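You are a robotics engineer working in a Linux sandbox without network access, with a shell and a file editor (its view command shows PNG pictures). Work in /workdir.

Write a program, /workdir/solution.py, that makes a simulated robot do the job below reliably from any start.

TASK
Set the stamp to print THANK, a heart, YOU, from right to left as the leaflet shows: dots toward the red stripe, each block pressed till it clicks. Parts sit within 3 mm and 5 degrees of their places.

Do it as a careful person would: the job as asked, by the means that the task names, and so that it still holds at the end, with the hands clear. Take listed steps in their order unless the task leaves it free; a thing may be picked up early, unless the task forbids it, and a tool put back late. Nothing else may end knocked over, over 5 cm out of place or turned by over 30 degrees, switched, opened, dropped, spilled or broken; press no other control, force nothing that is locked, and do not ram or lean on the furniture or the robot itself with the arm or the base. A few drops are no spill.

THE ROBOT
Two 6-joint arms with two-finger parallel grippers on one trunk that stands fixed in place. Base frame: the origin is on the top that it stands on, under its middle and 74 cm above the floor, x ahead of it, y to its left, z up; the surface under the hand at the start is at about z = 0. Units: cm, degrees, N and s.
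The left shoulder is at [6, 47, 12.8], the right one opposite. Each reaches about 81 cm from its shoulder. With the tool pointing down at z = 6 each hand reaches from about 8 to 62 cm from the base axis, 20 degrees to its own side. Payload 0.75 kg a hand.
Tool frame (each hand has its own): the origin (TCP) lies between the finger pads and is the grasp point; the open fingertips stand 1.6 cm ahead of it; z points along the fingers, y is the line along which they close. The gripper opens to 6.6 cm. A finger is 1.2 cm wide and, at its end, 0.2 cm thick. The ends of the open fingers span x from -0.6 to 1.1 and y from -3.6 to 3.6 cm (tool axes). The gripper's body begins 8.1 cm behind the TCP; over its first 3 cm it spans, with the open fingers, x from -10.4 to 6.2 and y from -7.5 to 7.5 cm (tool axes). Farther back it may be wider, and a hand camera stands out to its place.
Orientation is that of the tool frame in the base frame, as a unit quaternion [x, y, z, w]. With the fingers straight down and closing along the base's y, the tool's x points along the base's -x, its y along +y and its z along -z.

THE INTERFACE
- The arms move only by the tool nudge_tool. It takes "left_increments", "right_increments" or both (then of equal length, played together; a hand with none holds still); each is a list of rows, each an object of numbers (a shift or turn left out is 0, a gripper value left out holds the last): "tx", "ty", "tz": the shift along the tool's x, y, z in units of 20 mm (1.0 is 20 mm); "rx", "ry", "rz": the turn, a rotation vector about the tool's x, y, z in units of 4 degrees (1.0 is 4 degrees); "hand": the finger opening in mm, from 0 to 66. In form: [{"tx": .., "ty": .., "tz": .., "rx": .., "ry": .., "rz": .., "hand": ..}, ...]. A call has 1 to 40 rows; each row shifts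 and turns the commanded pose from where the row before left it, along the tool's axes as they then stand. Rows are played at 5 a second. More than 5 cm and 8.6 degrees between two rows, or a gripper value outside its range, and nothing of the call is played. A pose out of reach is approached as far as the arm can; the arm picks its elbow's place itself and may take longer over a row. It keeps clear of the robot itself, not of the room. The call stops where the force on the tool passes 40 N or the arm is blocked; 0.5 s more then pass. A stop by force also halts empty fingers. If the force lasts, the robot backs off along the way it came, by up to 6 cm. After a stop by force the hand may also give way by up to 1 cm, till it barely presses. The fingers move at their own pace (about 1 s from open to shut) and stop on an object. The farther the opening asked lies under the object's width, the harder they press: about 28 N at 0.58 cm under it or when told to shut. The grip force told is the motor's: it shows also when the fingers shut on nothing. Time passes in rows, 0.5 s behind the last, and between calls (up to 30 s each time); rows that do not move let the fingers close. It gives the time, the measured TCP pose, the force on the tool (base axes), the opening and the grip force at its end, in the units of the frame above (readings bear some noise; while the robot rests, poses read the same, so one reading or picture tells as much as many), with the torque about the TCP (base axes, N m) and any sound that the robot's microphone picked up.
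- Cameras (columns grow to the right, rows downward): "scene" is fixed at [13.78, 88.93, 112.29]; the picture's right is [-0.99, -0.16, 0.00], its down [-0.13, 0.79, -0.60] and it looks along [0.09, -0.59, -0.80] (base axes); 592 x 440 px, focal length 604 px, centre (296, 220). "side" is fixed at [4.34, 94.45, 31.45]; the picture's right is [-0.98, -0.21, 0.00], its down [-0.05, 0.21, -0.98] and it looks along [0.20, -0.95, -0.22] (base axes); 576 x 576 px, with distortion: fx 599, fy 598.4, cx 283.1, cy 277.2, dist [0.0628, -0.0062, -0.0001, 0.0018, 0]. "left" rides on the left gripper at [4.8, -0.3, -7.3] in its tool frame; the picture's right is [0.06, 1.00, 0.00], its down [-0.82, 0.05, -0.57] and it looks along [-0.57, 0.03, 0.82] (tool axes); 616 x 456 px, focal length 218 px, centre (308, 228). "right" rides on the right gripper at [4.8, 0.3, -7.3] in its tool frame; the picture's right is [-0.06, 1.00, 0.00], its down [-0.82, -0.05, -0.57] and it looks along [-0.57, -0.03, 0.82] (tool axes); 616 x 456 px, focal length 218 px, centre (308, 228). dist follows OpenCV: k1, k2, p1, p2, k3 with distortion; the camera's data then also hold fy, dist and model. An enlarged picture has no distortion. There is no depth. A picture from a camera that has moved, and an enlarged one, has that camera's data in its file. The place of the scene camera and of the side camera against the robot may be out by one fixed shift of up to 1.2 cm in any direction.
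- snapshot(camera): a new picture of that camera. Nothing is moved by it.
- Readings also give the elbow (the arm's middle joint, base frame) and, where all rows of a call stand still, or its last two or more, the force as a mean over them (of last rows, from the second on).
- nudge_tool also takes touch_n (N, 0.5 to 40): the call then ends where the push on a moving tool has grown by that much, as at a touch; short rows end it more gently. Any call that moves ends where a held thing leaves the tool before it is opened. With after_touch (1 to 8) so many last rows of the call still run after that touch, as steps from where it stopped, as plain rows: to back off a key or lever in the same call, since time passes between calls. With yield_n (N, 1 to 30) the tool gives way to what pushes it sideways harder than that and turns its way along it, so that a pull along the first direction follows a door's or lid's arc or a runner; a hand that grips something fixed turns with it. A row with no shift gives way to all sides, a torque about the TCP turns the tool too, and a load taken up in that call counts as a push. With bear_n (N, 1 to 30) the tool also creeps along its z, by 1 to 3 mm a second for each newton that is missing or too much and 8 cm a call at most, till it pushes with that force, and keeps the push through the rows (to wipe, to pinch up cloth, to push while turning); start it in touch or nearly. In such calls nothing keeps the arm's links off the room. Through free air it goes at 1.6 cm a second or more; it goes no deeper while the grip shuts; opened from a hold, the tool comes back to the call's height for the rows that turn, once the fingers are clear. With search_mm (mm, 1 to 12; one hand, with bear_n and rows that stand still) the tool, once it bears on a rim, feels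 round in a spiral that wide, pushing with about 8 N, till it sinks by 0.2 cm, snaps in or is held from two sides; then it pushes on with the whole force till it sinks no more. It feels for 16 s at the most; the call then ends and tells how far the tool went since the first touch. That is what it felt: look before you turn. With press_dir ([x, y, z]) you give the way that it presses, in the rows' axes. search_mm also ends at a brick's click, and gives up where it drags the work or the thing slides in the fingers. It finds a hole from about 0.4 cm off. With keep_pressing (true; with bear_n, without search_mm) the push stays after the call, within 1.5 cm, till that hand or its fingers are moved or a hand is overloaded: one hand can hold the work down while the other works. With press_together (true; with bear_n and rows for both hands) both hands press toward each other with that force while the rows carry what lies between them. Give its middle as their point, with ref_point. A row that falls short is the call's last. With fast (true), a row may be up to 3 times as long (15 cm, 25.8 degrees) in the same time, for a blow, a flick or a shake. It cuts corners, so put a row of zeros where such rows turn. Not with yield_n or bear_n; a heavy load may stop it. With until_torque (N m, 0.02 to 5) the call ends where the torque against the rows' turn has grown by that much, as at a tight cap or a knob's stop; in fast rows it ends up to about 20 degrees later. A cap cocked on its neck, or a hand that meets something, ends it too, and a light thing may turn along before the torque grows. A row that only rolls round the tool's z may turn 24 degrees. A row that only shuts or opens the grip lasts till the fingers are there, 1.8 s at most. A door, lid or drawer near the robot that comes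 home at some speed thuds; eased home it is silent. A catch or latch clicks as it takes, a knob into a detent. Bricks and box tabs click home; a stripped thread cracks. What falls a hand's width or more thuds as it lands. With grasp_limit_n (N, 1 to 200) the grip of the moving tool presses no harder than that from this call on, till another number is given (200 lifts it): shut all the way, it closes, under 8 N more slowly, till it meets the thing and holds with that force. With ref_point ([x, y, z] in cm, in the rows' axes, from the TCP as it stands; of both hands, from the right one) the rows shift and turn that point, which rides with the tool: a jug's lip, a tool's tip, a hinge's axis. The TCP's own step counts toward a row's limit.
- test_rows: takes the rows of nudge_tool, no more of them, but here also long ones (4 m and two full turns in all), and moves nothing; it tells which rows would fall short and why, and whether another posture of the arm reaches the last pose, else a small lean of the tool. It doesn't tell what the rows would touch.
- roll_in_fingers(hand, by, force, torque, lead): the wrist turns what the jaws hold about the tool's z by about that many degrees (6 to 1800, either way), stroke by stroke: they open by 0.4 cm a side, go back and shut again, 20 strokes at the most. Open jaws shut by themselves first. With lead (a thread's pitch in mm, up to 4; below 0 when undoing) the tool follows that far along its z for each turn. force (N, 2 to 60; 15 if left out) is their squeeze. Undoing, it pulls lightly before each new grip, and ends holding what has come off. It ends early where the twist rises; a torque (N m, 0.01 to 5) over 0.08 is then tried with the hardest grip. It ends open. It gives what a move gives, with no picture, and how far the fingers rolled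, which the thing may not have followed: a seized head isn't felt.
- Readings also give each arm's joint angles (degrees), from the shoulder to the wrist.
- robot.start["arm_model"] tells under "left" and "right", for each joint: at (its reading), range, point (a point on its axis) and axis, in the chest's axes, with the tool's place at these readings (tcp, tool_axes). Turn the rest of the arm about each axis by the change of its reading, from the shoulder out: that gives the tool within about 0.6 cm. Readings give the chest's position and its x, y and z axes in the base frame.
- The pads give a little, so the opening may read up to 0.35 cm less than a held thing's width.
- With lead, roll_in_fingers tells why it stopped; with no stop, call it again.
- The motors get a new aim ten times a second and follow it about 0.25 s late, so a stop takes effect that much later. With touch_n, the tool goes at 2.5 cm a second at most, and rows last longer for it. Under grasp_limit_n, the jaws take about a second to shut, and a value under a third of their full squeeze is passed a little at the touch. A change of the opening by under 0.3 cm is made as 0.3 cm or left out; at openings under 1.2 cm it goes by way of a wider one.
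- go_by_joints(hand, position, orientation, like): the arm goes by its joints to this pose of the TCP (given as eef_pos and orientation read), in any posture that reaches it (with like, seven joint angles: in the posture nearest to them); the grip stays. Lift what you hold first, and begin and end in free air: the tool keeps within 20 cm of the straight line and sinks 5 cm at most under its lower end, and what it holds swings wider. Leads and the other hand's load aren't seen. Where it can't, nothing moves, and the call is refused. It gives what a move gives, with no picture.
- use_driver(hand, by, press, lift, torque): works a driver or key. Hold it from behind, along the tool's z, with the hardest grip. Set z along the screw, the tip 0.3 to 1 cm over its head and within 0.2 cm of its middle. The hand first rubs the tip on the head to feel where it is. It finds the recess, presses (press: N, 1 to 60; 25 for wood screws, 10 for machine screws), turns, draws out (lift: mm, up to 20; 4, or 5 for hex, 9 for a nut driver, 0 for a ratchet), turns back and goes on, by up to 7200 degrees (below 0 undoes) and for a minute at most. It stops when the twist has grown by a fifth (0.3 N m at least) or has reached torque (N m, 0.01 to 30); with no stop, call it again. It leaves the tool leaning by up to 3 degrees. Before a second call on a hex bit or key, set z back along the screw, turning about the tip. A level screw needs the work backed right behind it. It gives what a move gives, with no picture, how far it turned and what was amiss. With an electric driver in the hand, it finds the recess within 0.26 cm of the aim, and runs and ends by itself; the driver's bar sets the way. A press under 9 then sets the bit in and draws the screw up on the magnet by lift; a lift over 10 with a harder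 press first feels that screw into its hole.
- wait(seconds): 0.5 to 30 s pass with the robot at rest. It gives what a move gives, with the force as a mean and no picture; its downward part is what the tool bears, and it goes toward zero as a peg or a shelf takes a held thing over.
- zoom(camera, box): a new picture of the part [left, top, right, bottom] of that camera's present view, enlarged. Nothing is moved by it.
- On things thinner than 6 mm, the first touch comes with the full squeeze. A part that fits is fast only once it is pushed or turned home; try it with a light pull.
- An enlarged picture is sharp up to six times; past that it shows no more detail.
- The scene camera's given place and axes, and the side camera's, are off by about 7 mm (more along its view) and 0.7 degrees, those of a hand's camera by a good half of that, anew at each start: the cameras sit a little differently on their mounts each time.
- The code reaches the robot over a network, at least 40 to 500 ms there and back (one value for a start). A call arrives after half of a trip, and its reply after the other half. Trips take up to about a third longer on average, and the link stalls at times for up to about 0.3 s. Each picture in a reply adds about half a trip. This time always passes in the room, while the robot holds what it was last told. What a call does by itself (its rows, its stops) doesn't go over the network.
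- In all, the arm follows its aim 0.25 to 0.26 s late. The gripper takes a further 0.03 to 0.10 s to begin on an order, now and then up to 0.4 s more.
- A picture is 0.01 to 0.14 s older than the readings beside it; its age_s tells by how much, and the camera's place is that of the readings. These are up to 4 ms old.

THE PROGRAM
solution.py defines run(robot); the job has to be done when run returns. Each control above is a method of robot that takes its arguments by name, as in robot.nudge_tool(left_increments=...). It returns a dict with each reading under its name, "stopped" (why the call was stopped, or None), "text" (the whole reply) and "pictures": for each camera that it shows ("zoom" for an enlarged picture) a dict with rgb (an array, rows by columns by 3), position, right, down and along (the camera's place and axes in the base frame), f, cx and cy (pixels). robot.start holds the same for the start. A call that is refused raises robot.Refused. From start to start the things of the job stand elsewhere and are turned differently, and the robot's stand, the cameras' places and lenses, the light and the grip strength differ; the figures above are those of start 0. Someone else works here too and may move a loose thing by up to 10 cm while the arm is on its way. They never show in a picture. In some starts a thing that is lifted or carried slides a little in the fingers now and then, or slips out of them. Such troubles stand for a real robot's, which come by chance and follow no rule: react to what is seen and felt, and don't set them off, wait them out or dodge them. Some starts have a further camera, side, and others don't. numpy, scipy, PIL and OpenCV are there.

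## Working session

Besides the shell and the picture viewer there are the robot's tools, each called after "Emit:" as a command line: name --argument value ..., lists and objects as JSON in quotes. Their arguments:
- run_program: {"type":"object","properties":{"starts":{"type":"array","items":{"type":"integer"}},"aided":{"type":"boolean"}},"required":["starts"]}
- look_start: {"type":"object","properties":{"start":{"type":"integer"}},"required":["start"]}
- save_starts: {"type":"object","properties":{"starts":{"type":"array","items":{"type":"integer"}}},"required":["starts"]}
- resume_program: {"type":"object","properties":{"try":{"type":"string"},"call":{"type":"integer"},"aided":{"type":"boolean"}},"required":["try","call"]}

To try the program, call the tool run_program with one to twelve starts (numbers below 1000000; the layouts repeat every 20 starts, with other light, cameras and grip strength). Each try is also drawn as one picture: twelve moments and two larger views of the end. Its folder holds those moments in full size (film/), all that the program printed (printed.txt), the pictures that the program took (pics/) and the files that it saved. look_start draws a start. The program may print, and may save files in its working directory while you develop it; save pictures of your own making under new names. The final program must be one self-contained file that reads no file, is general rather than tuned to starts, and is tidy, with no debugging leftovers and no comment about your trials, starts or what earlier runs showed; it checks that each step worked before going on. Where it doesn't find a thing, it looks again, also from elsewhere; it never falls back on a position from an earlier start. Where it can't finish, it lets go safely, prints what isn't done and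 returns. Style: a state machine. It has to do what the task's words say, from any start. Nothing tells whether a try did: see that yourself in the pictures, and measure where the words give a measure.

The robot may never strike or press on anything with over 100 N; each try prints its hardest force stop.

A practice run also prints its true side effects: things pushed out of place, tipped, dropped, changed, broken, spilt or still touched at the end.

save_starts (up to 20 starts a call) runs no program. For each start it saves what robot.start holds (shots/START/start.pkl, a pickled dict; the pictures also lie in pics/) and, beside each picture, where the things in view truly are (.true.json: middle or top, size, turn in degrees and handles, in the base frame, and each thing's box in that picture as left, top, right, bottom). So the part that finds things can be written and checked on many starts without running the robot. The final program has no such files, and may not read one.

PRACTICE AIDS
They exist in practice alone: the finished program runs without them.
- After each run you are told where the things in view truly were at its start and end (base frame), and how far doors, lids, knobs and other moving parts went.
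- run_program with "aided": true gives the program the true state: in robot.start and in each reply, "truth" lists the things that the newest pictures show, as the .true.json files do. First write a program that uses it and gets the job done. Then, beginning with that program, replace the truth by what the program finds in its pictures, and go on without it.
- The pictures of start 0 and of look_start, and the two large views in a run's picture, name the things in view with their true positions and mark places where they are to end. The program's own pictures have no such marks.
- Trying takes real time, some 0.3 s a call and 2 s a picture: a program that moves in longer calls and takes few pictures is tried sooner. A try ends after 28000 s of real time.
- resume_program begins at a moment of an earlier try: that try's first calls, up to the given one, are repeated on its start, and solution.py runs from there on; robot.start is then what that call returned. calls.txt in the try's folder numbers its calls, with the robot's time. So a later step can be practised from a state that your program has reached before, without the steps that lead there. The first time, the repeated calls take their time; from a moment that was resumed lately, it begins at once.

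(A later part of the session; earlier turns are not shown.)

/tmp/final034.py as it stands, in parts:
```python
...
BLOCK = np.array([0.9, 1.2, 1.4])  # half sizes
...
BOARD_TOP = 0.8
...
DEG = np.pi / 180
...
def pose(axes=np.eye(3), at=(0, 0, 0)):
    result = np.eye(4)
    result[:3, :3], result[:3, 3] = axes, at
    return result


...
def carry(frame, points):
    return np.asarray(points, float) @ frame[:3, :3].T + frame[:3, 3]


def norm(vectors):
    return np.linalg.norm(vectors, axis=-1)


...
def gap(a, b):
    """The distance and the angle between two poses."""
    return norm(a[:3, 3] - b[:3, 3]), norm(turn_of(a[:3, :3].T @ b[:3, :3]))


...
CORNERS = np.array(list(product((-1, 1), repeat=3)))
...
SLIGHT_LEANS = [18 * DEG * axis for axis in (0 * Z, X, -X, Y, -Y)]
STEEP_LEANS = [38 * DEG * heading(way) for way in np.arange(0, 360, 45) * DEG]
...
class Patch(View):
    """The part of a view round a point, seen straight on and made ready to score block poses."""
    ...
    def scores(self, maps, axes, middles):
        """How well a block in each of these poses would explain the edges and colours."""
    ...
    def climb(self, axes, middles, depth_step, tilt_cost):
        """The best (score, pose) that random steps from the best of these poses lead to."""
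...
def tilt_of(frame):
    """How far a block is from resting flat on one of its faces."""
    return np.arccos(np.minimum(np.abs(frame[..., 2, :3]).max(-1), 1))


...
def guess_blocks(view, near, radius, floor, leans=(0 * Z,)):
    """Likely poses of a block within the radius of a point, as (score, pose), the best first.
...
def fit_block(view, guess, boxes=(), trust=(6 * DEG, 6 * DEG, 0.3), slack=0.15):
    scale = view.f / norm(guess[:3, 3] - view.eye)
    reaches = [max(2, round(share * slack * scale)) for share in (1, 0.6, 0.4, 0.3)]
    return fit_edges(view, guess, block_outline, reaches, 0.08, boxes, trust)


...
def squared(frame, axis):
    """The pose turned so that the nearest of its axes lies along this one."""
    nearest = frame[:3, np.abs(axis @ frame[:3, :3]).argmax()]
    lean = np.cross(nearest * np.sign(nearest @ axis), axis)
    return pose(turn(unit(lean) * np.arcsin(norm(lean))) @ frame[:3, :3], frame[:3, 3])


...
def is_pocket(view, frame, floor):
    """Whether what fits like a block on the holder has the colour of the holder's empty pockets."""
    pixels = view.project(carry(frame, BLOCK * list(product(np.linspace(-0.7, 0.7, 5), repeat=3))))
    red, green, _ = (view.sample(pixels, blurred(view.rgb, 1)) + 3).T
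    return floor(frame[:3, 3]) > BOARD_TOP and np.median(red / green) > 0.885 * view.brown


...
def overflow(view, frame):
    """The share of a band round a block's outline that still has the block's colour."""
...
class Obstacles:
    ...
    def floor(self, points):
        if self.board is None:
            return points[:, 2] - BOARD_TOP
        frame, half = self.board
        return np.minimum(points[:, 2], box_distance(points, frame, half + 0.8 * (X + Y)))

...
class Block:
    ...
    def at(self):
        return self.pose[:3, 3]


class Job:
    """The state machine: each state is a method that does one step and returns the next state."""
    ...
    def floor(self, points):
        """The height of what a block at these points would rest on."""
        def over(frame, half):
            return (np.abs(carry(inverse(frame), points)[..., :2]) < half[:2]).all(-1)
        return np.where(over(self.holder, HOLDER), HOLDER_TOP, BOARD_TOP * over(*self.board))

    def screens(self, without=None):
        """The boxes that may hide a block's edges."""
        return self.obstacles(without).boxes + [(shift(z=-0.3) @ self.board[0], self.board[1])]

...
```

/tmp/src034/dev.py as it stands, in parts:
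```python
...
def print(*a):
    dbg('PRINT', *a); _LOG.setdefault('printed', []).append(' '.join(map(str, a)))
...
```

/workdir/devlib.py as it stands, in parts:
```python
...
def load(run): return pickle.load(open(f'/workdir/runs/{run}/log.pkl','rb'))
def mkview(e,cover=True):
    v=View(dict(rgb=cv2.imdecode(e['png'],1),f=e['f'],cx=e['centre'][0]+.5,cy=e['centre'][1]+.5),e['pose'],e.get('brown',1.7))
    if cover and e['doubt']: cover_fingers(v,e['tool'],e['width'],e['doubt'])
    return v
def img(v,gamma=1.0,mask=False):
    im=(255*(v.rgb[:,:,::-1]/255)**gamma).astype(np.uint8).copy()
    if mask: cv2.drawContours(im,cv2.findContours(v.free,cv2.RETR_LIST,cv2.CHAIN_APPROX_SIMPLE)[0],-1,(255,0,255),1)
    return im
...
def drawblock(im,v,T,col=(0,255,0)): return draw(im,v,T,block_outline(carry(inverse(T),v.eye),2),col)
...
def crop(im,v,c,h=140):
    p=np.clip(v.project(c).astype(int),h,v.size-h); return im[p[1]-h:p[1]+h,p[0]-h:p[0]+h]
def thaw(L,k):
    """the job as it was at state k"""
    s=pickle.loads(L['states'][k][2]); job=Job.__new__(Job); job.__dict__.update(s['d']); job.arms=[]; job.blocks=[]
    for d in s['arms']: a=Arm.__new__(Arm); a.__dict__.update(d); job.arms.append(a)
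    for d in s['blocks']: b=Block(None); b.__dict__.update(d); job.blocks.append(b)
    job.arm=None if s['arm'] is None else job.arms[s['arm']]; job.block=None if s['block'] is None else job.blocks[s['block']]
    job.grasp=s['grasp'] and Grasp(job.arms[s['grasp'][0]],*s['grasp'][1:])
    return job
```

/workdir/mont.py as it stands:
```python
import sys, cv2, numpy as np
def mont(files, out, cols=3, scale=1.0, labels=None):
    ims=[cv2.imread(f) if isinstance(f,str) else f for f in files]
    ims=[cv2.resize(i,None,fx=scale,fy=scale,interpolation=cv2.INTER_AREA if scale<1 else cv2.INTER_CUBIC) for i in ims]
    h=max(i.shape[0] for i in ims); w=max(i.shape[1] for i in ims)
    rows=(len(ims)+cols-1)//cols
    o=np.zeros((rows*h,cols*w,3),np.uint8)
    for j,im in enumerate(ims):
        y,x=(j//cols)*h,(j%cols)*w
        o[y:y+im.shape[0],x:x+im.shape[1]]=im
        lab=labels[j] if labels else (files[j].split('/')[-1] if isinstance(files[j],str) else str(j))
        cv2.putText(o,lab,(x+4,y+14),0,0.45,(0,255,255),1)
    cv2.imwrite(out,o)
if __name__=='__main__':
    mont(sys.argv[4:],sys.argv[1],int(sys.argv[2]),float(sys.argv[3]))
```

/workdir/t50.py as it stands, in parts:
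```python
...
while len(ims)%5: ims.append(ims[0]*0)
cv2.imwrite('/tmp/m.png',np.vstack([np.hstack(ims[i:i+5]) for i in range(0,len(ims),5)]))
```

```bash
cd /workdir && cat src/30_arm.py
```

```text
# ---------------------------------------------------------------- the arms' geometry

SHOULDERS = {"left": np.array([6.0, 47.0, 12.8]), "right": np.array([6.0, -47.0, 12.8])}
UPPER_ARM, FOREARM, HAND, ELBOW_BEND = 30.59, 30.0, 19.97, 11.23 * DEG
# The joints: waist, shoulder, elbow, forearm roll, wrist pitch, tool roll.
LOWEST = np.array([-160, -95, 16, -110, 18, -168]) * DEG
HIGHEST = np.array([160, 62, 168, 110, 120, 168]) * DEG
STICTION = np.array([0.2, 0.55, 0.35, 0.1, 0.12, 0.3]) * DEG  # how far each trails its aim
WIDE_OPEN = 6.6


def elbow_and_wrist(side, joints):
    out = heading(joints[0])
    upper, fore = joints[1] + ELBOW_BEND, joints[1] + joints[2]
    elbow = SHOULDERS[side] + UPPER_ARM * (np.sin(upper) * out + np.cos(upper) * Z)
    return elbow, elbow + FOREARM * (np.sin(fore) * out + np.cos(fore) * Z)


def forearm_axes(waist, slope):
    return turn(waist * Z) @ turn(-slope * Y)


def tool_pose(side, joints):
    axes = forearm_axes(joints[0], np.pi / 2 - joints[1] - joints[2])
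    z, y, x = (axes @ turn(joints[3] * X) @ turn(joints[4] * Y) @ turn(joints[5] * X)).T
    return pose(np.column_stack([-x, y, z]), elbow_and_wrist(side, joints)[1] + HAND * z)


def joints_for(side, tool):
    """The elbow-up posture for a tool pose; beyond the reach, the stretched arm."""
    wrist = tool[:3, 3] - HAND * tool[:3, 2] - SHOULDERS[side]
    waist, rise = bearing_of(wrist), np.arctan2(wrist[2], norm(wrist[:2]))
    span = np.clip(norm(wrist), 1, UPPER_ARM + FOREARM - 1e-6)
    upper = rise + np.arccos((UPPER_ARM ** 2 + span ** 2 - FOREARM ** 2) / (2 * UPPER_ARM * span))
    fore = rise - np.arccos((FOREARM ** 2 + span ** 2 - UPPER_ARM ** 2) / (2 * FOREARM * span))
    _, y, z = tool[:3, :3].T @ forearm_axes(waist, fore)
    twist, pitch = np.arctan2(z[1], -z[2]), np.arccos(np.clip(z[0], -1, 1))
    y = y @ turn(twist * X) @ turn(pitch * Y)
    shoulder = np.pi / 2 - upper - ELBOW_BEND
    return np.array([waist, shoulder, np.pi / 2 - shoulder - fore, twist, pitch, np.arctan2(y[2], y[1])])


def joint_room(joints):
    """How far the tightest joint is from the end of its useful range."""
    return min((joints - LOWEST).min(), (HIGHEST - joints).min())


def pointing_down(at, yaw, lean=(0, 0, 0)):
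    """A tool pose with the camera's side toward yaw, leaned by the rotation vector."""
    return pose(turn(lean) @ np.column_stack([heading(yaw), heading(yaw - np.pi / 2), -Z]), at)


GRIPPER_BALLS = np.array(
    [(x, y, z, 1.5) for x, y, z in product((-1.2, 1.2), np.linspace(-6, 6, 7), (-7.5, -10))]
    + [(x, y, z, 1.7) for (x, z), y in product(((-8.8, -11.1), (-6.5, -11.5), (-4, -11.5)), (-0.9, 0.9))]
    + [(5.3, 0, -7.9, 1.1), (3.5, 0, -8.3, 0.7), (0, 0, -14, 3.3), (0, 0, -17, 3.3), (0, 0, -20, 3.3)])


def hand_balls(width):
    """Balls (x, y, z, radius) in the tool's axes that stand for the hand at this opening."""
    balls = []
    for side, back in product((-1, 1), (0, 0.7, 1.4, 2.2, 3.2, 4.4, 5.8, 7)):
        low, high = min(-0.6, -0.3 - 0.38 * min(back, 6)), 0.9 + 0.25 * back + 0.3 * (back > 4)
        xs = np.linspace(low, high, 5 if back > 2 else 3)
        ys = (width / 2 + 0.05 * back, width / 2 + 0.2 + 0.43 * back)
        balls += [(x, side * y, 1.6 - back, 0.06 * back) for x, y in product(xs, ys)]
    return np.vstack([balls, GRIPPER_BALLS])


def block_balls(frame):
    corners = carry(frame, np.array(list(product((-1, 0, 1), repeat=3))) * BLOCK)
    return np.column_stack([corners, np.zeros(len(corners))])


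def drum_distance(points, middle, radius, height):
    beyond = np.column_stack([norm(points[:, :2] - middle[:2]) - radius, points[:, 2] - height])
    return norm(np.maximum(beyond, 0)) + np.minimum(beyond.max(1), 0)


def base_distance(points, shoulder):
    """How far the points are from an arm's base: its eight-sided plate, its tower and its tail."""
    foot = shift(*shoulder[:2])
    plate = [box_distance(points, foot @ pose(turn(yaw * Z)), (10.3, 10.3, 1.1)) for yaw in (0, np.pi / 4)]
    tail = [box_distance(points, foot @ shift(x=-10), half) for half in ((10, 6.2, 1.1), (10, 4.2, 6.5))]
    tower = [drum_distance(points, shoulder, 6.6, 9), drum_distance(points, shoulder, 5.5, 17)]
    return np.min([np.maximum(*plate)] + tail + tower, axis=0)


class Obstacles:
    """The table, the robot's fixed parts, the given boxes, and what lies beyond the board."""

    def __init__(self, boxes=(), board=None):
        self.boxes = list(boxes)
        self.board = board

    def floor(self, points):
        if self.board is None:
            return points[:, 2] - BOARD_TOP
        frame, half = self.board
        return np.minimum(points[:, 2], box_distance(points, frame, half + 0.8 * (X + Y)))

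    def things(self, points):
        distances = [box_distance(points, *box) for box in self.boxes]
        distances += [drum_distance(points, np.zeros(2), 5.1, 5), rod_distance(points, 6 * Z, 8 * Z, 4.4),
                      rod_distance(points, 9 * Z, (-22, 0, 55), 2.6)]
        distances += [base_distance(points, shoulder) for shoulder in SHOULDERS.values()]
        if self.board is not None:
            local = carry(inverse(self.board[0]), points)
            distances.append(0.94 * (self.board[1][1] + 1.5 + 0.36 * local[:, 2] - local[:, 1]))  # the leaflet
        return np.min(distances, axis=0)

    def side_room(self, side, points):
        """How far the points are from where a wall may stand beside the table."""
        outward = np.sign(SHOULDERS[side][1])
        limit = abs(SHOULDERS[side][1]) + 11
        if self.board is not None:
            limit = max(limit, outward * self.board[0][1, 3] + self.board[1][0] + 28)
        return limit - outward * points[..., 1]

    def room(self, side, tool, balls, joints=None):
        """How clear the hand is of the floor, and how clear hand and arm are of all else."""
        elbow, wrist = elbow_and_wrist(side, joints_for(side, tool) if joints is None else joints)
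        points, radii = carry(tool, balls[:, :3]), balls[:, 3]
        own_arm = np.minimum(rod_distance(points, SHOULDERS[side], elbow, 3.5),
                             np.where(radii < 3, rod_distance(points, elbow, wrist, 2.8), np.inf))
        things = self.things(np.vstack([points, np.linspace(elbow, wrist, 7)]))
        hand = np.minimum(np.minimum(things[:-7], own_arm), self.side_room(side, points)) - radii
        arm = min(things[-7:].min() - 3.5, self.side_room(side, elbow) - 5.5)
        return (self.floor(points) - radii).min(), min(hand.min(), arm)


def sweep(side, start, goal, pace, spin=7 * DEG):
    """Tool poses from start to goal: round the shoulder, with the wrist's joints turning evenly."""
    ends = [joints_for(side, tool) for tool in (start, goal)]
    a, b = (tool[:3, 3] - SHOULDERS[side] for tool in (start, goal))
    bearing = bearing_of(a)
    swing = wrap(bearing_of(b) - bearing)
    length = max(norm(b - a), abs(swing) * max(norm(a[:2]), norm(b[:2])))
    change = ends[1] - ends[0]
    angle = abs(change[0] - change[5]) + abs(change[3]) + abs(change[1] + change[2] + change[4])
    count = int(max(length / pace, angle / spin)) + 1
    poses = []
    for share in np.arange(1, count + 1) / count:
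        radius = norm(a[:2]) + share * (norm(b[:2]) - norm(a[:2]))
        at = SHOULDERS[side] + radius * heading(bearing + share * swing) + (a[2] + share * (b[2] - a[2])) * Z
        poses.append(pose(tool_pose(side, ends[0] + share * change)[:3, :3], at))
    return poses[:-1] + [goal]


def raised(side, tool, lift, slant):
    """The tool pose lifted, and brought nearer to an easy reach by up to slant times the lift."""
    out = (tool[:3, 3] - SHOULDERS[side]) * (X + Y)
    return shift(*lift * Z + np.clip(35 - norm(out), -slant * lift, slant * lift) * unit(out)) @ tool


def straight(start, goal, pace, spin=6 * DEG):
    """Tool poses on the straight line from start to goal."""
    twist, step = turn_of(goal @ inverse(start)), goal[:3, 3] - start[:3, 3]
    count = int(max(norm(step) / pace, norm(twist) / spin) - 1e-6) + 1
    return [pose(turn(share * twist) @ start[:3, :3], start[:3, 3] + share * step)
            for share in np.arange(1, count + 1) / count]


# ---------------------------------------------------------------- driving an arm

class Setback(Exception):
    """A step went wrong; the job recovers and tries anew."""


class HolderLost(Setback):
    """The holder isn't where it was."""


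class BadHold(Setback):
    """The block doesn't show between the fingers as it should."""


def fell_short(reply):
    return "hand out of reach" in reply["text"]


class Arm:
    """One arm. Poses given to it and told by it are true ones: its calibration is applied here."""

    def __init__(self, robot, side):
        self.robot, self.side = robot, side
        self.offsets = np.zeros(6)
        self.lag = np.zeros(6)  # aim minus reading, the stiction aside
        self.ways = np.zeros(6)  # the way in which each joint moved last
        self.held = None  # the pose of a held block in the tool's axes
        self.barred = []  # tool poses that the arm found no way to
        self.clicked = False
        self.brown = 1.7
        self.take_readings(robot.start)
        self.aim = self.reading
        picture = robot.snapshot(camera=side)["pictures"][side]
        self.nominal_mount = self.mount = inverse(self.reading) @ camera_pose(picture)
        self.lens = View(picture, self.mount)
        self.mount_doubt = 1.0

    def take_readings(self, reply):
        axes = Rotation.from_quat(reply[self.side + "_orientation"]).as_matrix()
        self.reading = pose(axes, reply[self.side + "_eef_pos"])
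        self.width = reply[self.side + "_gripper_width"]
        self.force = np.array(reply[self.side + "_contact_force"])
        self.listen(reply)

    def listen(self, reply):
        self.clicked |= any(sound in str(reply.get("heard")) for sound in ("snap", "click"))

    @property
    def motors(self):
        return joints_for(self.side, self.reading)

    @property
    def joints(self):
        return self.motors + self.offsets

    @property
    def tool(self):
        return tool_pose(self.side, self.joints)

    def balls(self, width=None):
        hand = hand_balls(self.width if width is None else width)
        return hand if self.held is None else np.vstack([hand, block_balls(self.held)])

    def reaches(self, tool, margin=0.0):
        return joint_room(joints_for(self.side, tool) - self.offsets) > margin

    def rows_to(self, aims):
        """The rows that lead the aim through these poses, and the pose after each row."""
        rows, poses = [], [self.aim]
        for aim in aims:
            for target in straight(poses[-1], aim, 4.5, 8.2 * DEG):
                step = inverse(poses[-1]) @ target
                values = np.r_[step[:3, 3] / 2, turn_of(step) / (4 * DEG)]
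                rows.append(dict(zip(("tx", "ty", "tz", "rx", "ry", "rz"), values.tolist())))
                poses.append(target)
        return rows, poses[1:]

    def play(self, aims, width=None):
        """Leads the aim through these poses, as the readings count them. Returns the last reply.

        Where the arm is stopped or falls short, the robot takes its aim back to about where the tool is.
        """
        rows, poses = self.rows_to(aims)
        if width is not None:
            rows[0]["hand"] = 10 * width
        for first in range(0, len(rows), 40):
            reply = self.robot.nudge_tool(**{self.side + "_increments": rows[first:first + 40]})
            self.take_readings(reply)
            if reply["stopped"] or fell_short(reply):
                self.aim = self.reading if reply["stopped"] else tool_pose(self.side, self.motors + self.lag)
                self.ways = np.zeros(6)
                break
            self.aim = poses[first:first + 40][-1]
        return reply

    def aims_for(self, tools):
        """Aims that lead each joint by its lag and stiction, and the ways in which the joints end."""
        aims, last, ways = [], self.motors, self.ways
        for tool in tools:
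            motors = joints_for(self.side, tool) - self.offsets
            moved = np.abs(motors - last) > 0.03 * DEG
            ways, last = np.where(moved, np.sign(motors - last), ways), np.where(moved, motors, last)
            aims.append(tool_pose(self.side, motors + self.lag + ways * STICTION))
        return aims, ways

    def follow(self, tools, width=None, learn=1.0):
        """Moves through these tool poses, and learns by this share how far the joints lag behind their aim.

        Tells whether they were all within reach.
        """
        aims, self.ways = self.aims_for(tools)
        reply = self.play(aims + aims[-1:], width)
        if reply["stopped"]:
            raise Setback(f"the {self.side} arm was stopped: {reply['stopped']}")
        self.lag = self.lag + learn * (joints_for(self.side, self.aim) - self.motors - self.ways * STICTION - self.lag)
        return not fell_short(reply)

    def relax(self):
        """Takes the push off whatever the hand bears on, without moving it."""
        self.ways = np.zeros(6)
        self.play([tool_pose(self.side, self.motors + self.lag)])

    def rise(self, height):
        """Goes straight up; back along the fingers where the robot's own body is in the way of that."""
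        for goal in (shift(z=height) @ self.tool, self.tool @ shift(z=-height)):
            tools = [tool for tool in straight(self.tool, goal, 0.7) if self.reaches(tool, -5 * DEG)]
            if not tools or self.follow(tools):
                break

    def creep(self, goal, pace):
        """Goes to the goal in short steps, each corrected by the one before, or till it touches something.

        Tells how far from the goal it has ended.
        """
        for tool in straight(self.tool, goal, pace) + [goal]:
            if not self.follow([tool], learn=0.5):
                break
            dbg('      creep', 10 * (inverse(tool) @ self.tool)[:3, 3], self.force)
            if self.force[2] > 11 or norm(self.force) > 30:
                self.relax()
                break
            if gap(self.tool, goal)[0] < 0.15:
                break
        return gap(self.tool, goal)[0]

    def route(self, goal, obstacles, width=None):
        """Tool poses that lead to the goal clear of the obstacles, or None."""
        start, balls = self.tool, self.balls(max(self.width, width or 0))
        ends = [min(obstacles.room(self.side, tool, balls)) for tool in (start, goal)]
        rises = [(lift, 0) for lift in (0, 3, 6, 10, 15)] + list(product((3, 6, 10), (1, 2.5)))
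        for (lift, slant), upright in product(rises, (False, True)):
            stops = [raised(self.side, tool, lift, slant) for tool in (start, goal)]
            if upright:
                middle = (joints_for(self.side, stops[0]) + joints_for(self.side, stops[1])) / 2
                radius = np.clip(norm((stops[0] + stops[1])[:2, 3] / 2 - SHOULDERS[self.side][:2]), 28, 42)
                at = SHOULDERS[self.side] * (1, 1, 0) + radius * heading(middle[0]) + max(start[2, 3], goal[2, 3]) * Z
                stops.insert(1, pointing_down(at + lift * Z, middle[0] - middle[5] + np.pi))
            tools = straight(start, stops[0], 2.0) if lift else []
            for a, b in zip(stops, stops[1:]):
                tools += sweep(self.side, a, b, 2.5)
            tools += straight(stops[-1], goal, 1.5) if lift else []
            if self.passes(tools, obstacles, balls, (start, goal), ends):
                return tools
        return None

    def passes(self, tools, obstacles, balls, ends, end_rooms):
        last = self.joints
        slack = min(0, joint_room(self.motors)) - 3 * DEG
        for tool in tools:
            joints = joints_for(self.side, tool)
            if joint_room(joints - self.offsets) < slack or np.abs(joints - last).max() > 30 * DEG:
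                return False
            needed = min(2.2, *(room - 0.15 + 0.15 * gap(tool, end)[0] for end, room in zip(ends, end_rooms)))
            if min(obstacles.room(self.side, tool, balls, joints)) < needed:
                return False
            last = joints
        return True

    def allows(self, tools):
        """Whether the robot finds these tool poses within reach and clear of itself."""
        aims = self.aims_for(tools)[0]
        rows = self.rows_to(aims[:-1:1 + len(aims) // 22] + aims[-1:])[0]
        if len(rows) > 40:
            rows = self.rows_to(aims[:-1:4] + aims[-1:])[0][:40]
        return "fall short" not in self.robot.test_rows(**{self.side + "_increments": rows})["text"]

    def travel(self, goal, obstacles, width=None, onward=()):
        """Goes to the goal if there is a clear way to it and on through the onward poses; tells whether it did."""
        tools = self.route(goal, obstacles, width)
        if tools is not None:
            tools[-1:] = straight(([self.tool] + tools)[-2], goal, 1.0, 3 * DEG)
            if self.allows(tools + list(onward)) and self.follow(tools, width):
                return True
        self.barred += list(onward)
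        return False

    def grip(self, width):
        self.play([self.aim], width)

    def look(self, at=None, span=None):
        """A picture of the hand's camera; with a point, enlarged to about this span (cm) round it."""
        if at is None:
            reply = self.robot.snapshot(camera=self.side)
        else:
            self.lens.pose = self.tool @ self.mount
            depth = max((at - self.lens.eye) @ self.lens.pose[:3, 2], 1)
            half = self.lens.size / 2 * np.clip(span * self.lens.f / depth / self.lens.size[1], 1 / 6, 1)
            middle = np.clip(self.lens.project(at) + 0.5, half, self.lens.size - half)
            reply = self.robot.zoom(camera=self.side, box=np.r_[middle - half, middle + half].tolist())
        picture = reply["pictures"][self.side if at is None else "zoom"]
        self.listen(reply)
        self.reading = camera_pose(picture) @ inverse(self.nominal_mount)
        view = View(picture, self.tool @ self.mount, self.brown)
        if self.mount_doubt:
            cover_fingers(view, self.tool, self.width, self.mount_doubt)
        if self.held is not None and at is None:
            view.cover(carry(self.tool @ self.held, CORNERS * (BLOCK + 0.3)))
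        return view

    def calibrate_mount(self):
        """Finds where the camera sits on the hand from the open fingers; tells whether it did."""
        self.mount, self.mount_doubt = self.nominal_mount, 0.0
        for span, reaches in ((None, (30, 20, 12, 6, 3)), (8, (8, 5, 3, 2))):
            view = self.look(span and carry(self.tool, (-0.45, 0, 0.7)), span)
            outline = finger_outline(self.width)
            fit = fit_edges(view, self.tool, outline, reaches, 0.08, trust=(0.3 * DEG, 0.3 * DEG, 1.0))
            self.mount = inverse(fit.pose) @ view.pose
        found = fit.share > 0.7 and gap(self.mount, self.nominal_mount)[0] < 2
        self.mount, self.mount_doubt = (self.mount, 0.06) if found else (self.nominal_mount, 1.0)
        return found


# Each view: the camera's distance, the hand's yaw, which way it leans and how far, and how far it stays short.
CALIBRATION_VIEWS = ((18, 40, 0, 0, -2), (24, 90, 0, 0, 4), (20, 130, 90, 30, 0), (17, 180, 0, 20, 3),
                     (30, 180, 0, 20, 0), (20, 230, -90, 30, 0), (17, 270, 0, 0, 3), (24, 320, 0, 0, -2))


def calibration_poses(arm, holder, obstacles):
    """Tool poses that show the holder to an arm's camera with its joints in many postures."""
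    toward = holder[:3, 3] - SHOULDERS[arm.side]
    bearing = bearing_of(toward)
    for distance, yaw, lean_way, lean, short in CALIBRATION_VIEWS:
        tool = pointing_down(0, bearing + yaw * DEG, turn((bearing + lean_way * DEG) * Z) @ (-lean * DEG * Y))
        for shorter in (0, 3, 6):
            eye = holder[:3, 3] - (short + shorter) * heading(bearing) - distance * tool[:3, :3] @ (-0.27, 0, 0.96)
            tool[:3, 3] = eye - tool[:3, :3] @ arm.mount[:3, 3]
            if arm.reaches(tool) and min(obstacles.room(arm.side, tool, arm.balls())) > 3:
                yield tool
                break


Sighting = namedtuple("Sighting", "arm motors in_camera root")


def sighting(arm, view, fit):
    """A fit of the holder, kept in the camera's axes with the square root of its weight."""
    axes = np.kron(np.eye(2), view.pose[:3, :3])
    spread = np.linalg.inv(axes.T @ fit.weight @ axes + 1e-3 * np.eye(6))
    spread += np.diag(np.repeat([0.25 * DEG, 0.06], 3) ** 2)
    return Sighting(arm, arm.motors, inverse(view.pose) @ fit.pose, np.linalg.cholesky(np.linalg.inv(spread)).T)


def calibrate_joints(arms, sightings, holder):
    """Sets the joint offsets with which all sightings agree on a level holder, and returns that."""
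    expected = np.array([1.5, 1.5, 1.5, 4, 2, 3]) * DEG

    def placed(values):
        return pose(turn(values[2] * Z), (values[0], values[1], HOLDER_TOP))

    def errors(values):
        offsets = dict(zip(arms, values[3:].reshape(-1, 6)))
        rows = [own / expected for own in offsets.values()]
        for arm, motors, seen, root in sightings:
            predicted = inverse(tool_pose(arm.side, motors + offsets[arm]) @ arm.mount) @ placed(values)
            rows.append(root @ np.r_[turn_of(predicted @ inverse(seen)), predicted[:3, 3] - seen[:3, 3]])
        return np.concatenate(rows)

    first = np.r_[holder[:2, 3], bearing_of(holder[:3, 0]), np.ravel([arm.offsets for arm in arms])]
    values = least_squares(errors, first, loss="soft_l1", f_scale=2, x_scale="jac").x
    for arm, offsets in zip(arms, values[3:].reshape(-1, 6)):
        arm.offsets = offsets
    return placed(values)
```

```bash
cd /workdir && cat src/40_plan.py; cat runs/036_start144/dev.txt | cut -c1-170 | sed -n 1,400p | grep -v "^\[.*<" | sed -n 30,140p
```

```text
# ---------------------------------------------------------------- planning how to move a block

GRIP_X = 0.2  # where a block's middle is held, across the fingers
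GRIP_DEPTHS = (1.4, 1.85, 2.2)  # how far ahead of the TCP it is held: firmly, clear of a pocket's rim, by its top
APPROACH, LIFT = 4.0, 3.5
LEVEL_LEANS, TURNING_LEANS = (0, 15, -15, 30, -30), (45, -45, 38, -38, 52, -52)  # degrees
SKEWS = (15, -15, 30, -30)  # degrees by which the closing fingers turn a block that can't be met squarely
UPRIGHT, LYING = (np.eye(3),), (turn(np.pi / 2 * Y), turn(-np.pi / 2 * Y))
ANY_STANCE = UPRIGHT + LYING + (turn(np.pi / 2 * X), turn(-np.pi / 2 * X), turn(np.pi * Y))

# held is the block's pose in the tool's axes, span its size between the fingers.
Grasp = namedtuple("Grasp", "arm held span opening cost")


def stands(frame):
    return frame[2, 2] > 0.85


def ease(arm, tool):
    """A cost that grows where the arm is stretched, folded or near a joint's end; infinite beyond."""
    joints = joints_for(arm.side, tool) - arm.offsets
    room = joint_room(joints) / DEG
    return np.inf if room < 1 else 2 * np.exp(-room / 12) + 0.3 * abs(joints[3])


def clearance_cost(arm, tools, balls, obstacles):
    """A cost for having the hand at all these poses; infinite where it can't be."""
    cost = max(ease(arm, tool) for tool in tools)
    gaps = (gap(tools[0], barred) for barred in arm.barred)
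    if cost == np.inf or any(distance < 2 and angle < 10 * DEG for distance, angle in gaps):
        return np.inf
    floor, things = np.min([obstacles.room(arm.side, tool, balls) for tool in tools], axis=0)
    return np.inf if floor < -0.1 or things < 0.3 else cost + 2 * np.exp(-things / 0.7) + np.exp(-(floor + 0.1) / 0.3)


def in_and_out(tool):
    """A pose at which a block is taken or left, with the poses behind and above it."""
    return tool, tool @ shift(z=-APPROACH), shift(z=LIFT) @ tool


def grasps(arm, frame, obstacles, leans, depth, closings=(1, 0, 2), skews=(0,)):
    """The ways to take a block: closing along one of its axes, or askew to it, with the tool leaned about that."""
    found = []
    for closing, side, lean, skew in product(closings, (1, -1), leans, skews):
        axis = side * turn(skew * DEG * Z) @ frame[:3, closing]
        ahead = turn(lean * DEG * axis) @ unit(axis * axis[2] - Z)
        if abs(axis[2]) > 0.6 or FINGERTIP - depth + np.abs(ahead @ frame[:3, :3]) @ BLOCK < 0.5:
            continue
        relief = RELIEF if closing == 2 else 0
        middle, span = frame[:3, 3] + relief / 2 * frame[:3, 2], 2 * BLOCK[closing] + relief
        tool = pose(np.column_stack([np.cross(axis, ahead), axis, ahead]), middle) @ shift(-GRIP_X, 0, -depth)
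        tools, wide = in_and_out(tool), 2 * np.abs(axis @ frame[:3, :3]) @ BLOCK + relief
        cost, opening = min((clearance_cost(arm, tools, hand_balls(wide + spare), obstacles) + 1 / spare, wide + spare)
                            for spare in (2.0, 1.2, 0.7) if spare > 1 or abs(lean) <= 30)
        if cost < np.inf:
            found.append(Grasp(arm, inverse(tool) @ frame, span, opening, cost + (closing == 2)))
    return found


def free_spots(board, obstacles):
    """Points on the board with room round them, and how much."""
    frame, half = board
    spots = carry(frame, [(x, y, half[2]) for x, y in product(np.arange(2.5 - half[0], half[0] - 2.4, 2.0),
                                                              np.arange(2.5 - half[1], half[1] - 2.4, 2.0))])
    room = obstacles.things(spots + 1.5 * Z)
    return spots[room > 2.6], room[room > 2.6]


def resting_places(grasp, stances, spots, obstacles):
    """Poses in which the hand can put the block down, spot by spot, as (cost, pose)."""
    balls, to_tool = hand_balls(grasp.span + 1.4), inverse(grasp.held)
    turned = [pose(turn(yaw * Z) @ stance, half_height(stance) * Z) for stance in stances
              for yaw in np.arange(0, 360, 15) * DEG if (stance @ to_tool[:3, 2])[2] < -np.cos(56 * DEG)]
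    for spot in spots if turned else ():
        frames = sorted((shift(*spot) @ frame for frame in turned), key=lambda frame: ease(grasp.arm, frame @ to_tool))
        options = [(clearance_cost(grasp.arm, in_and_out(frame @ to_tool), balls, obstacles), frame)
                   for frame in frames[:8]]
        yield from sorted((option for option in options if option[0] < np.inf), key=lambda option: option[0])[:4]


def viewpoints(arm, target, directions, obstacles):
    """Tool poses from which the camera sees a point clearly, each from one of the given directions."""
    balls = hand_balls(WIDE_OPEN)
    for direction in directions:
        azimuth, slope = bearing_of(direction), np.arccos(direction[2])
        ray = target + np.linspace(0.5, 14, 16)[:, None] * direction
        if obstacles.things(ray).min() < 0.3 or obstacles.floor(ray).min() < 0.3:
            continue
        for distance, lean in product((19, 25, 32, 40), (0, 15 * DEG, -15 * DEG)):
            tool = pointing_down(0, azimuth) @ pose(turn(-lean * Y))
            tool[:3, 3] = target + distance * direction - tool[:3, :3] @ arm.mount[:3, 3]
            in_view = 5 * DEG < slope - lean < 60 * DEG
            if in_view and arm.reaches(tool, 3 * DEG) and min(obstacles.room(arm.side, tool, balls)) > 3:
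                yield direction, tool
                break


def looking_from(azimuth, elevation):
    return np.cos(elevation * DEG) * heading(azimuth) + np.sin(elevation * DEG) * Z
[132 1086s]    view 40 None [  8.29 -31.65   0.94] [ 0.98  0.18 -0.  ] tilt 0 None
[135 1090s]    view 41 None [  8.25 -31.69   0.89] [0.98 0.18 0.  ] tilt 0 None
[138 1093s]    view 42 None [  8.24 -31.76   0.87] [ 0.98  0.18 -0.  ] tilt 0 None
[141 1098s]    view 43 None [  8.25 -31.66   0.91] [ 0.99  0.17 -0.  ] tilt 0 None
[141 1098s] == 19 examine
[144 1102s]    view 44 nothing at [  8.81 -34.65   1.15]
[148 1112s]    view 45 nothing at [  8.81 -34.65   1.15]
[148 1112s] == 22 pick
[148 1112s] pick None right lean 38 2.4 4.4 3.03 goal [26.48 -2.76  2.2 ]
[151 1117s]    view 46 None [  7.82 -31.82   0.11] [ 0.95  0.18 -0.25] tilt 14 None
[152 1117s]    approach True False 0.92 14.37 False
[152 1117s] == 25 pick
[152 1117s] pick None right lean 15 2.4 4.4 1.79 goal [26.48 -2.76  1.7 ]
[153 1117s]    no way
[153 1117s] == 27 pick
[153 1117s] pick None right lean 15 2.4 4.4 1.79 goal [26.48 -2.76  1.7 ]
[154 1117s]    no way
[154 1117s] == 29 pick
[154 1117s] pick None right lean 0 2.4 4.4 1.87 goal [28.43  1.26  1.7 ]
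[155 1117s]    no way
[155 1117s] == 31 pick
[155 1117s] pick None right lean 0 2.4 4.4 1.95 goal [28.48 -2.74  1.7 ]
[156 1117s]    no way
[156 1117s] == 33 pick
[156 1117s] pick None right lean 30 2.4 4.4 2.35 goal [26.48 -2.76  1.7 ]
[159 1146s]    view 48 nothing at [  7.82 -31.82   0.11]
[159 1146s]    approach False False 0.0 0.0 True
[159 1146s] == 35 examine
[162 1150s]    view 49 nothing at [  7.82 -31.82   0.11]
[165 1154s]    view 50 nothing at [  7.82 -31.82   0.11]
[165 1154s] == 37 search
[165 1154s] == 38 survey
[203 1214s] new block 0.59 [  8.38 -31.55   0.89]
[203 1214s] new block 0.51 [  8.8  -34.74   1.  ]
[203 1214s] == 40 examine
[208 1257s]    view 63 nothing at [  8.38 -31.55   0.89]
[211 1265s]    view 64 None [  8.46 -31.74   1.03] [0.98 0.18 0.  ] tilt 0 None
[214 1271s]    view 65 nothing at [  8.46 -31.74   1.03]
[217 1277s]    view 66 None [  8.24 -31.8    0.84] [ 0.99  0.16 -0.  ] tilt 0 None
[220 1282s]    view 67 nothing at [  8.24 -31.8    0.84]
[223 1285s]    view 68 None [  8.26 -31.69   0.86] [ 0.98  0.18 -0.  ] tilt 0 None
[223 1285s] == 42 examine
[226 1288s]    view 69 nothing at [  8.8  -34.74   1.  ]
[229 1292s]    view 70 nothing at [  8.8  -34.74   1.  ]
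[229 1292s] == 45 pick
[229 1292s] pick None right lean 15 2.4 4.4 2.74 goal [28.46 -0.74  1.7 ]
[230 1292s]    no way
[230 1292s] == 47 pick
[230 1292s] pick None right lean 15 2.4 4.4 2.71 goal [28.46 -0.74  1.7 ]
[231 1292s]    no way
[231 1292s] == 49 pick
[231 1292s] pick None right lean 30 2.4 4.4 2.75 goal [28.51 -4.74  1.7 ]
[232 1292s]    no way
[232 1292s] == 51 pick
[232 1292s] pick None right lean 30 2.4 4.4 2.73 goal [28.51 -4.74  1.7 ]
[233 1292s]    no way
[233 1292s] == 53 pick
[233 1292s] pick None right lean 45 2.4 4.4 2.71 goal [28.51 -4.74  1.7 ]
[234 1292s]    no way
[234 1292s] == 55 pick
[234 1292s] pick None right lean 45 2.4 4.4 2.77 goal [28.51 -4.74  1.7 ]
[235 1292s]    no way
[235 1292s] == 57 pick
[235 1292s] pick None right lean 15 3.0 5.0 2.44 goal [30.51 -4.71  1.7 ]
[238 1333s]    view 71 None [  8.34 -31.69   0.75] [0.98 0.18 0.  ] tilt 0 None
[239 1333s]    approach True False 0.13 0.06 True
[241 1335s]    near (array([ 0.03, -0.03,  0.04]), 0)
[242 1337s]       creep [-0.67 -0.25  0.51] [-1.1  0.4  3.8]
[243 1338s]       creep [-0.68 -0.02 -0.84] [-0.6  1.7  3.1]
[244 1339s]       creep [-0.35 -1.38 -0.12] [-0.6  0.9  4.6]
[245 1340s]       creep [ 0.22 -0.54 -0.09] [1.3 1.6 3.2]
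[246 1341s]       creep [-0.25 -0.73 -0.25] [-0.4  1.8  4.5]
[247 1342s]    at [-0.01  0.01  0.02] gripped 2.9
[248 1344s] == 58 carry_on
[249 1344s]       held fit 0.97 145 0.56
[249 1344s]    held 74 [0.21 0.1  1.72] moved [-0.    0.01 -0.1 ] [-1.48 -0.15 -0.23]
[249 1344s] == 59 put_down
[253 1351s]       held fit 0.92 138 1.19
[253 1351s]    held 76 [0.21 0.1  1.7 ] moved [ 0.    0.01 -0.02] [ 0.04 -0.08  0.07]
[255 1354s]       creep [0.03 0.45 0.28] [0.3 1.8 2.2]
[256 1355s]       creep [-0.26  0.99 -0.16] [0.2 2.  4. ]
[257 1356s]       creep [ 0.17  0.53 -0.04] [0.7 1.4 4. ]
[258 1357s]       creep [0.35 0.08 0.11] [0.3 0.9 3.1]
[258 1357s]    down [ 0.04 -0.01 -0.  ] [0.3 0.9 3.1]
[262 1362s]    view 77 None [30.63 -4.71  1.7 ] [0. 1. 0.] tilt 0 None
[262 1362s] == 62 pick
[262 1362s] pick None left lean 38 2.4 4.4 1.91 goal [30.36  7.29  2.2 ]
[267 1376s]    view 78 None [30.6  -4.78  1.74] [ 0.  1. -0.] tilt 0 None
[268 1376s]    approach True False 0.09 0.04 True
[270 1378s]    near (array([ 0.02,  0.02, -0.  ]), 0)
[271 1380s]       creep [-1.53 -2.4  -0.59] [-5.1  8.5  1.4]
[272 1380s]       creep [-0.41 -0.25  0.33] [-4.9  8.5  1.1]
[273 1381s]       creep [ 0.02  0.11 -0.83] [-3.8  6.4  3.2]
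[274 1382s]       creep [-0.45 -0.73 -0.12] [-5.3  8.5  0.9]
[275 1383s]       creep [ 0.23  0.41 -0.05] [-4.6  8.8  2.1]
[276 1385s]    at [ 0.07 -0.01  0.06] gripped 2.27
[277 1386s] == 63 carry_on
[278 1386s]       held fit 0.89 101 1.08
[278 1386s]    held 81 [0.18 0.   1.37] moved [ 0.05 -0.    0.03] [ 0.33  0.83 -0.01]
[278 1386s] == 64 put_down
[283 1397s]       held fit 0.81 121 1.03
[283 1397s]    held 83 [ 0.2  -0.    1.34] moved [ 0.02 -0.01 -0.03] [-0.47  0.78 -0.17]
[285 1401s]       creep [ 0.26 -0.48 -0.18] [ 1.7 -1.8  2.9]
[286 1402s]       creep [ 0.46  0.03 -0.27] [-5.5  2.8  2.1]
[287 1403s]       creep [-0.    0.18 -0.12] [0.4 0.3 3.2]
[288 1404s]       creep [-1.28 -0.22 -0.84] [-5.7  5.1  2.5]
[289 1405s]       creep [-1.43 -0.07 -0.63] [-7.1  5.9  5.5]
[289 1405s]    down [-0.02 -0.03  0.15] [-7.1  5.9  5.5]
[293 1409s]    view 84 None [30.31  7.09  2.23] [0. 0. 1.] tilt 0 None
[293 1409s] == 66 search
[293 1409s] == 67 survey
```

```bash
cd /workdir
cat > mkset2.py <<'E'
"""close views of blocks from the later logs -> /tmp/set2.pkl"""
from devlib import *
import os,re
S=[]; rng=np.random.default_rng(0); zs=[]
for d in sorted(glob.glob('runs/01[6-9]_start*')+glob.glob('runs/02[0489]_start*')+glob.glob('runs/03[16]_start*')):
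    run=os.path.basename(d)
    if not os.path.exists(d+'/log.pkl'): continue
    L=load(run); txt=open(d+'/dev.txt').read()
    rows=list(re.finditer(r'   view (\d+) (nothing at|\S+) \[([^\]]*)\](?:.*tilt (\d+))?',txt))
    hits=np.array([[float(x) for x in m[3].split()] for m in rows if m[2]!='nothing at']).reshape(-1,3)
    last=None
    for m in rows:
        e=L['views'][int(m[1])]; job=thaw(L,e['state']); at=np.array([float(x) for x in m[3].split()])
        exp=job.goal if e['by']=='put_down' else job.block.pose
        if exp is None: continue
        if e['by']=='look_closely' and last is not None and last[0]==e['state']: exp=pose(exp[:3,:3],last[1])
        got=None if m[2]=='nothing at' else at
        if got is not None: last=(e['state'],at)
        table=job.floor(at[None])[0]==0; tilt=int(m[4] or 0)
        if got is not None and tilt==0 and at[2]<3:
            h=at[2]-job.floor(at[None])[0]; zs.append((run,int(m[1]),min((h-b for b in BLOCK),key=abs),table))
        kind='none' if got is None else 'tilt' if tilt else 'table' if table else 'plain'
        if kind=='plain' and rng.random()>0.08: continue
        if kind=='table' and rng.random()>0.5 and '036' not in run: continue
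        S.append(dict(run=run,kind=kind,e={k:x for k,x in e.items() if k!='truth'},near=exp[:3,3],got=got,letter=m[2],tilt=tilt,
           again=len(hits) and norm(hits[:,:2]-at[:2]).min(),holder=job.holder,board=job.board,boxes=job.screens(job.block),expected=exp,home=job.home))
pickle.dump(S,open('/tmp/set2.pkl','wb'))
from collections import Counter
print(len(S),Counter(s['kind'] for s in S), 'none but found near', sum(s['kind']=='none' and s['again']<1 for s in S))
z=np.array([r[2] for r in zs]); t=np.array([r[3] for r in zs])
print(len(z),np.percentile(z,[0,.1,1,5,50,95,99,99.9,100])); print(t.sum(),np.percentile(z[t],[0,1,5,50,95,99,100]))
print(sorted(zs,key=lambda r:r[2])[:8])
E
time python3 mkset2.py
```

```text
Traceback (most recent call last):
  File "/workdir/mkset2.py", line 26, in <module>
    again=len(hits) and norm(hits[:,:2]-at[:2]).min(),holder=job.holder,board=job.board,boxes=job.screens(job.block),expected=exp,home=job.home))
                                                                                              ~~~~~~~~~~~^^^^^^^^^^^
  File "/workdir/src/50_job.py", line 68, in screens
    return self.obstacles(without).boxes + [(shift(z=-0.3) @ self.board[0], self.board[1])]
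           ~~~~~~~~~~~~~~^^^^^^^^^
  File "/workdir/src/50_job.py", line 55, in obstacles
    if self.board is None or self.holder_lost:  # then anything may stand anywhere
                             ^^^^^^^^^^^^^^^^
AttributeError: 'Job' object has no attribute 'holder_lost'

real	0m0.883s
user	0m0.772s
sys	0m0.139s
```

```bash
cd /workdir && sed -i 's/job=Job.__new__(Job); job.__dict__.update/job=Job.__new__(Job); job.holder_lost=False; job.__dict__.update/' devlib.py && time python3 mkset2.py
```

```text
1469 Counter({'none': 876, 'plain': 218, 'table': 207, 'tilt': 168}) none but found near 121
2980 [-0.37 -0.3  -0.19 -0.13  0.02  0.13  0.27  0.45  0.66]
380 [-0.35 -0.24 -0.15  0.03  0.27  0.39  0.45]
[('017_start65', 53, np.float64(-0.37), np.False_), ('028_start101', 272, np.float64(-0.35), np.True_), ('016_start43', 130, np.float64(-0.30000000000000016), np.False_), ('028_start101', 133, np.float64(-0.30000000000000004), np.True_), ('016_start43', 129, np.float64(-0.29000000000000015), np.False_), ('031_start101', 26, np.float64(-0.2500000000000001), np.False_), ('020_start94', 209, np.float64(-0.25), np.True_), ('028_start101', 156, np.float64(-0.25), np.True_)]
real	0m8.080s
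user	0m4.429s
sys	0m1.524s
```

```bash
cd /workdir && cat > t51.py <<'E'
import os; os.environ['OMP_NUM_THREADS']='1'; os.environ['OPENBLAS_NUM_THREADS']='1'
from devlib import *
from multiprocessing import Pool
cv2.setNumThreads(1)
S=pickle.load(open('/tmp/set2.pkl','rb'))
def floor_for(s):
    j=Job.__new__(Job); j.holder,j.board=s['holder'],s['board']; return j.floor
def sunk(frame,floor):
    c=carry(frame,CORNERS*BLOCK); return min(floor(c).min(),BOARD_TOP)-c[:,2].min()
def one(i):
    s=S[i]; v=mkview(s['e']); fl=floor_for(s); boxes=s['boxes']; patch=Patch(v,s['near'],10); ex=s['expected']
    C=[]
    def add(tag,score,guess,trust=(6*DEG,6*DEG,.3)):
        f=fit_block(v,guess,boxes,trust)
        C.append(dict(tag=tag,score=score,share=f.share,count=f.count,pose=f.pose,tilt=tilt_of(f.pose),moved=gap(f.pose,guess)[0],sunk=sunk(f.pose,fl),pocket=is_pocket(v,f.pose,fl),over=overflow(v,f.pose)))
    add('exp',*patch.climb(ex[None,:3,:3],ex[None,:3,3],.1,.3))
    sc,g=patch.climb(squared(ex,Z)[None,:3,:3],ex[None,:3,3],.1,2.0)
    add('flat',sc,squared(g,Z),(1*DEG,6*DEG,.3))
    add('still',patch.scores(patch.fine,ex[None,:3,:3],ex[None,:3,3])[0],ex)
    for sc,g in guess_blocks(v,s['near'],1.7,fl,SLIGHT_LEANS)[:6]: add('slight',sc,g)
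    for sc,g in guess_blocks(v,s['near'],1.7,fl,STEEP_LEANS)[:6]: add('steep',sc,g)
    return i,C
if __name__=='__main__':
    rng=np.random.default_rng(1)
    I=[i for i,s in enumerate(S) if s['kind']!='none' or s['again']<1.5 or rng.random()<.45]
    print(len(I),flush=True)
    with Pool(2) as p: R=dict(p.imap_unordered(one,I,8))
    pickle.dump(R,open('/tmp/cands.pkl','wb'))
E
time python3 t51.py
```

```text
1071
Still running in the background as job /tmp/bash_jobs.1000/8008e330ad23 (pid 12519).
```

```bash
cd /workdir && cat > t52.py <<'E'
from devlib import *
from collections import Counter
S=pickle.load(open('/tmp/set2.pkl','rb')); R=pickle.load(open('/tmp/cands.pkl','rb'))
def decide(C,new):
    best,bm=None,0
    for st in ('slight','steep'):
        for c in C:
            if c['tag'] not in (st,'exp')+(('flat',) if new else ()): continue
            sc=c['score']+.05*(c['tag'] in('exp','flat'))
            m=c['share']+sc-.3*c['tilt']-.2*c['moved']
            ok=sc>.35 and c['share']>max(.58,1.16-sc) and c['count']>70
            if new: ok=new(c,sc,ok); m-=.6*max(c['sunk']-.25,0)
            if ok and m>bm and not c['pocket']: best,bm=c,m
        if bm>1.3: break
    return best
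if __name__=='__main__':
    # the rejected views: what would the best resting candidate be?
    rows=[]
    for i,C in R.items():
        s=S[i]
        if decide(C,None) is not None: continue
        cs=[c for c in C if c['tag']!='still' and c['count']>70 and not c['pocket'] and abs(c['sunk'])<.35 and c['tilt']<5*DEG]
        if not cs: continue
        c=max(cs,key=lambda c:c['share']+c['score'])
        if c['share']>.55 and c['score']>.25: rows.append((c['share']+c['score'],i,c))
    rows.sort(key=lambda r:-r[0]); print(len(rows),'of',sum(decide(C,None) is None for C in R.values()))
    ims=[]
    for k,(m,i,c) in enumerate(rows[:60]):
        s=S[i]; v=mkview(s['e']); im=img(v,.8); drawblock(im,v,c['pose']); t=cv2.resize(crop(im,v,c['pose'][:3,3],140),(180,180),interpolation=cv2.INTER_AREA)
        cv2.putText(t,'%d %.2f %.2f %d'%(i,c['score'],c['share'],c['count']),(2,12),0,.42,(0,255,255),1); ims.append(t)
    while len(ims)%10: ims.append(ims[0]*0)
    cv2.imwrite('/tmp/m.png',np.vstack([np.hstack(ims[i:i+10]) for i in range(0,len(ims),10)]))
E
python3 t52.py
```

```text
24 of 465
```

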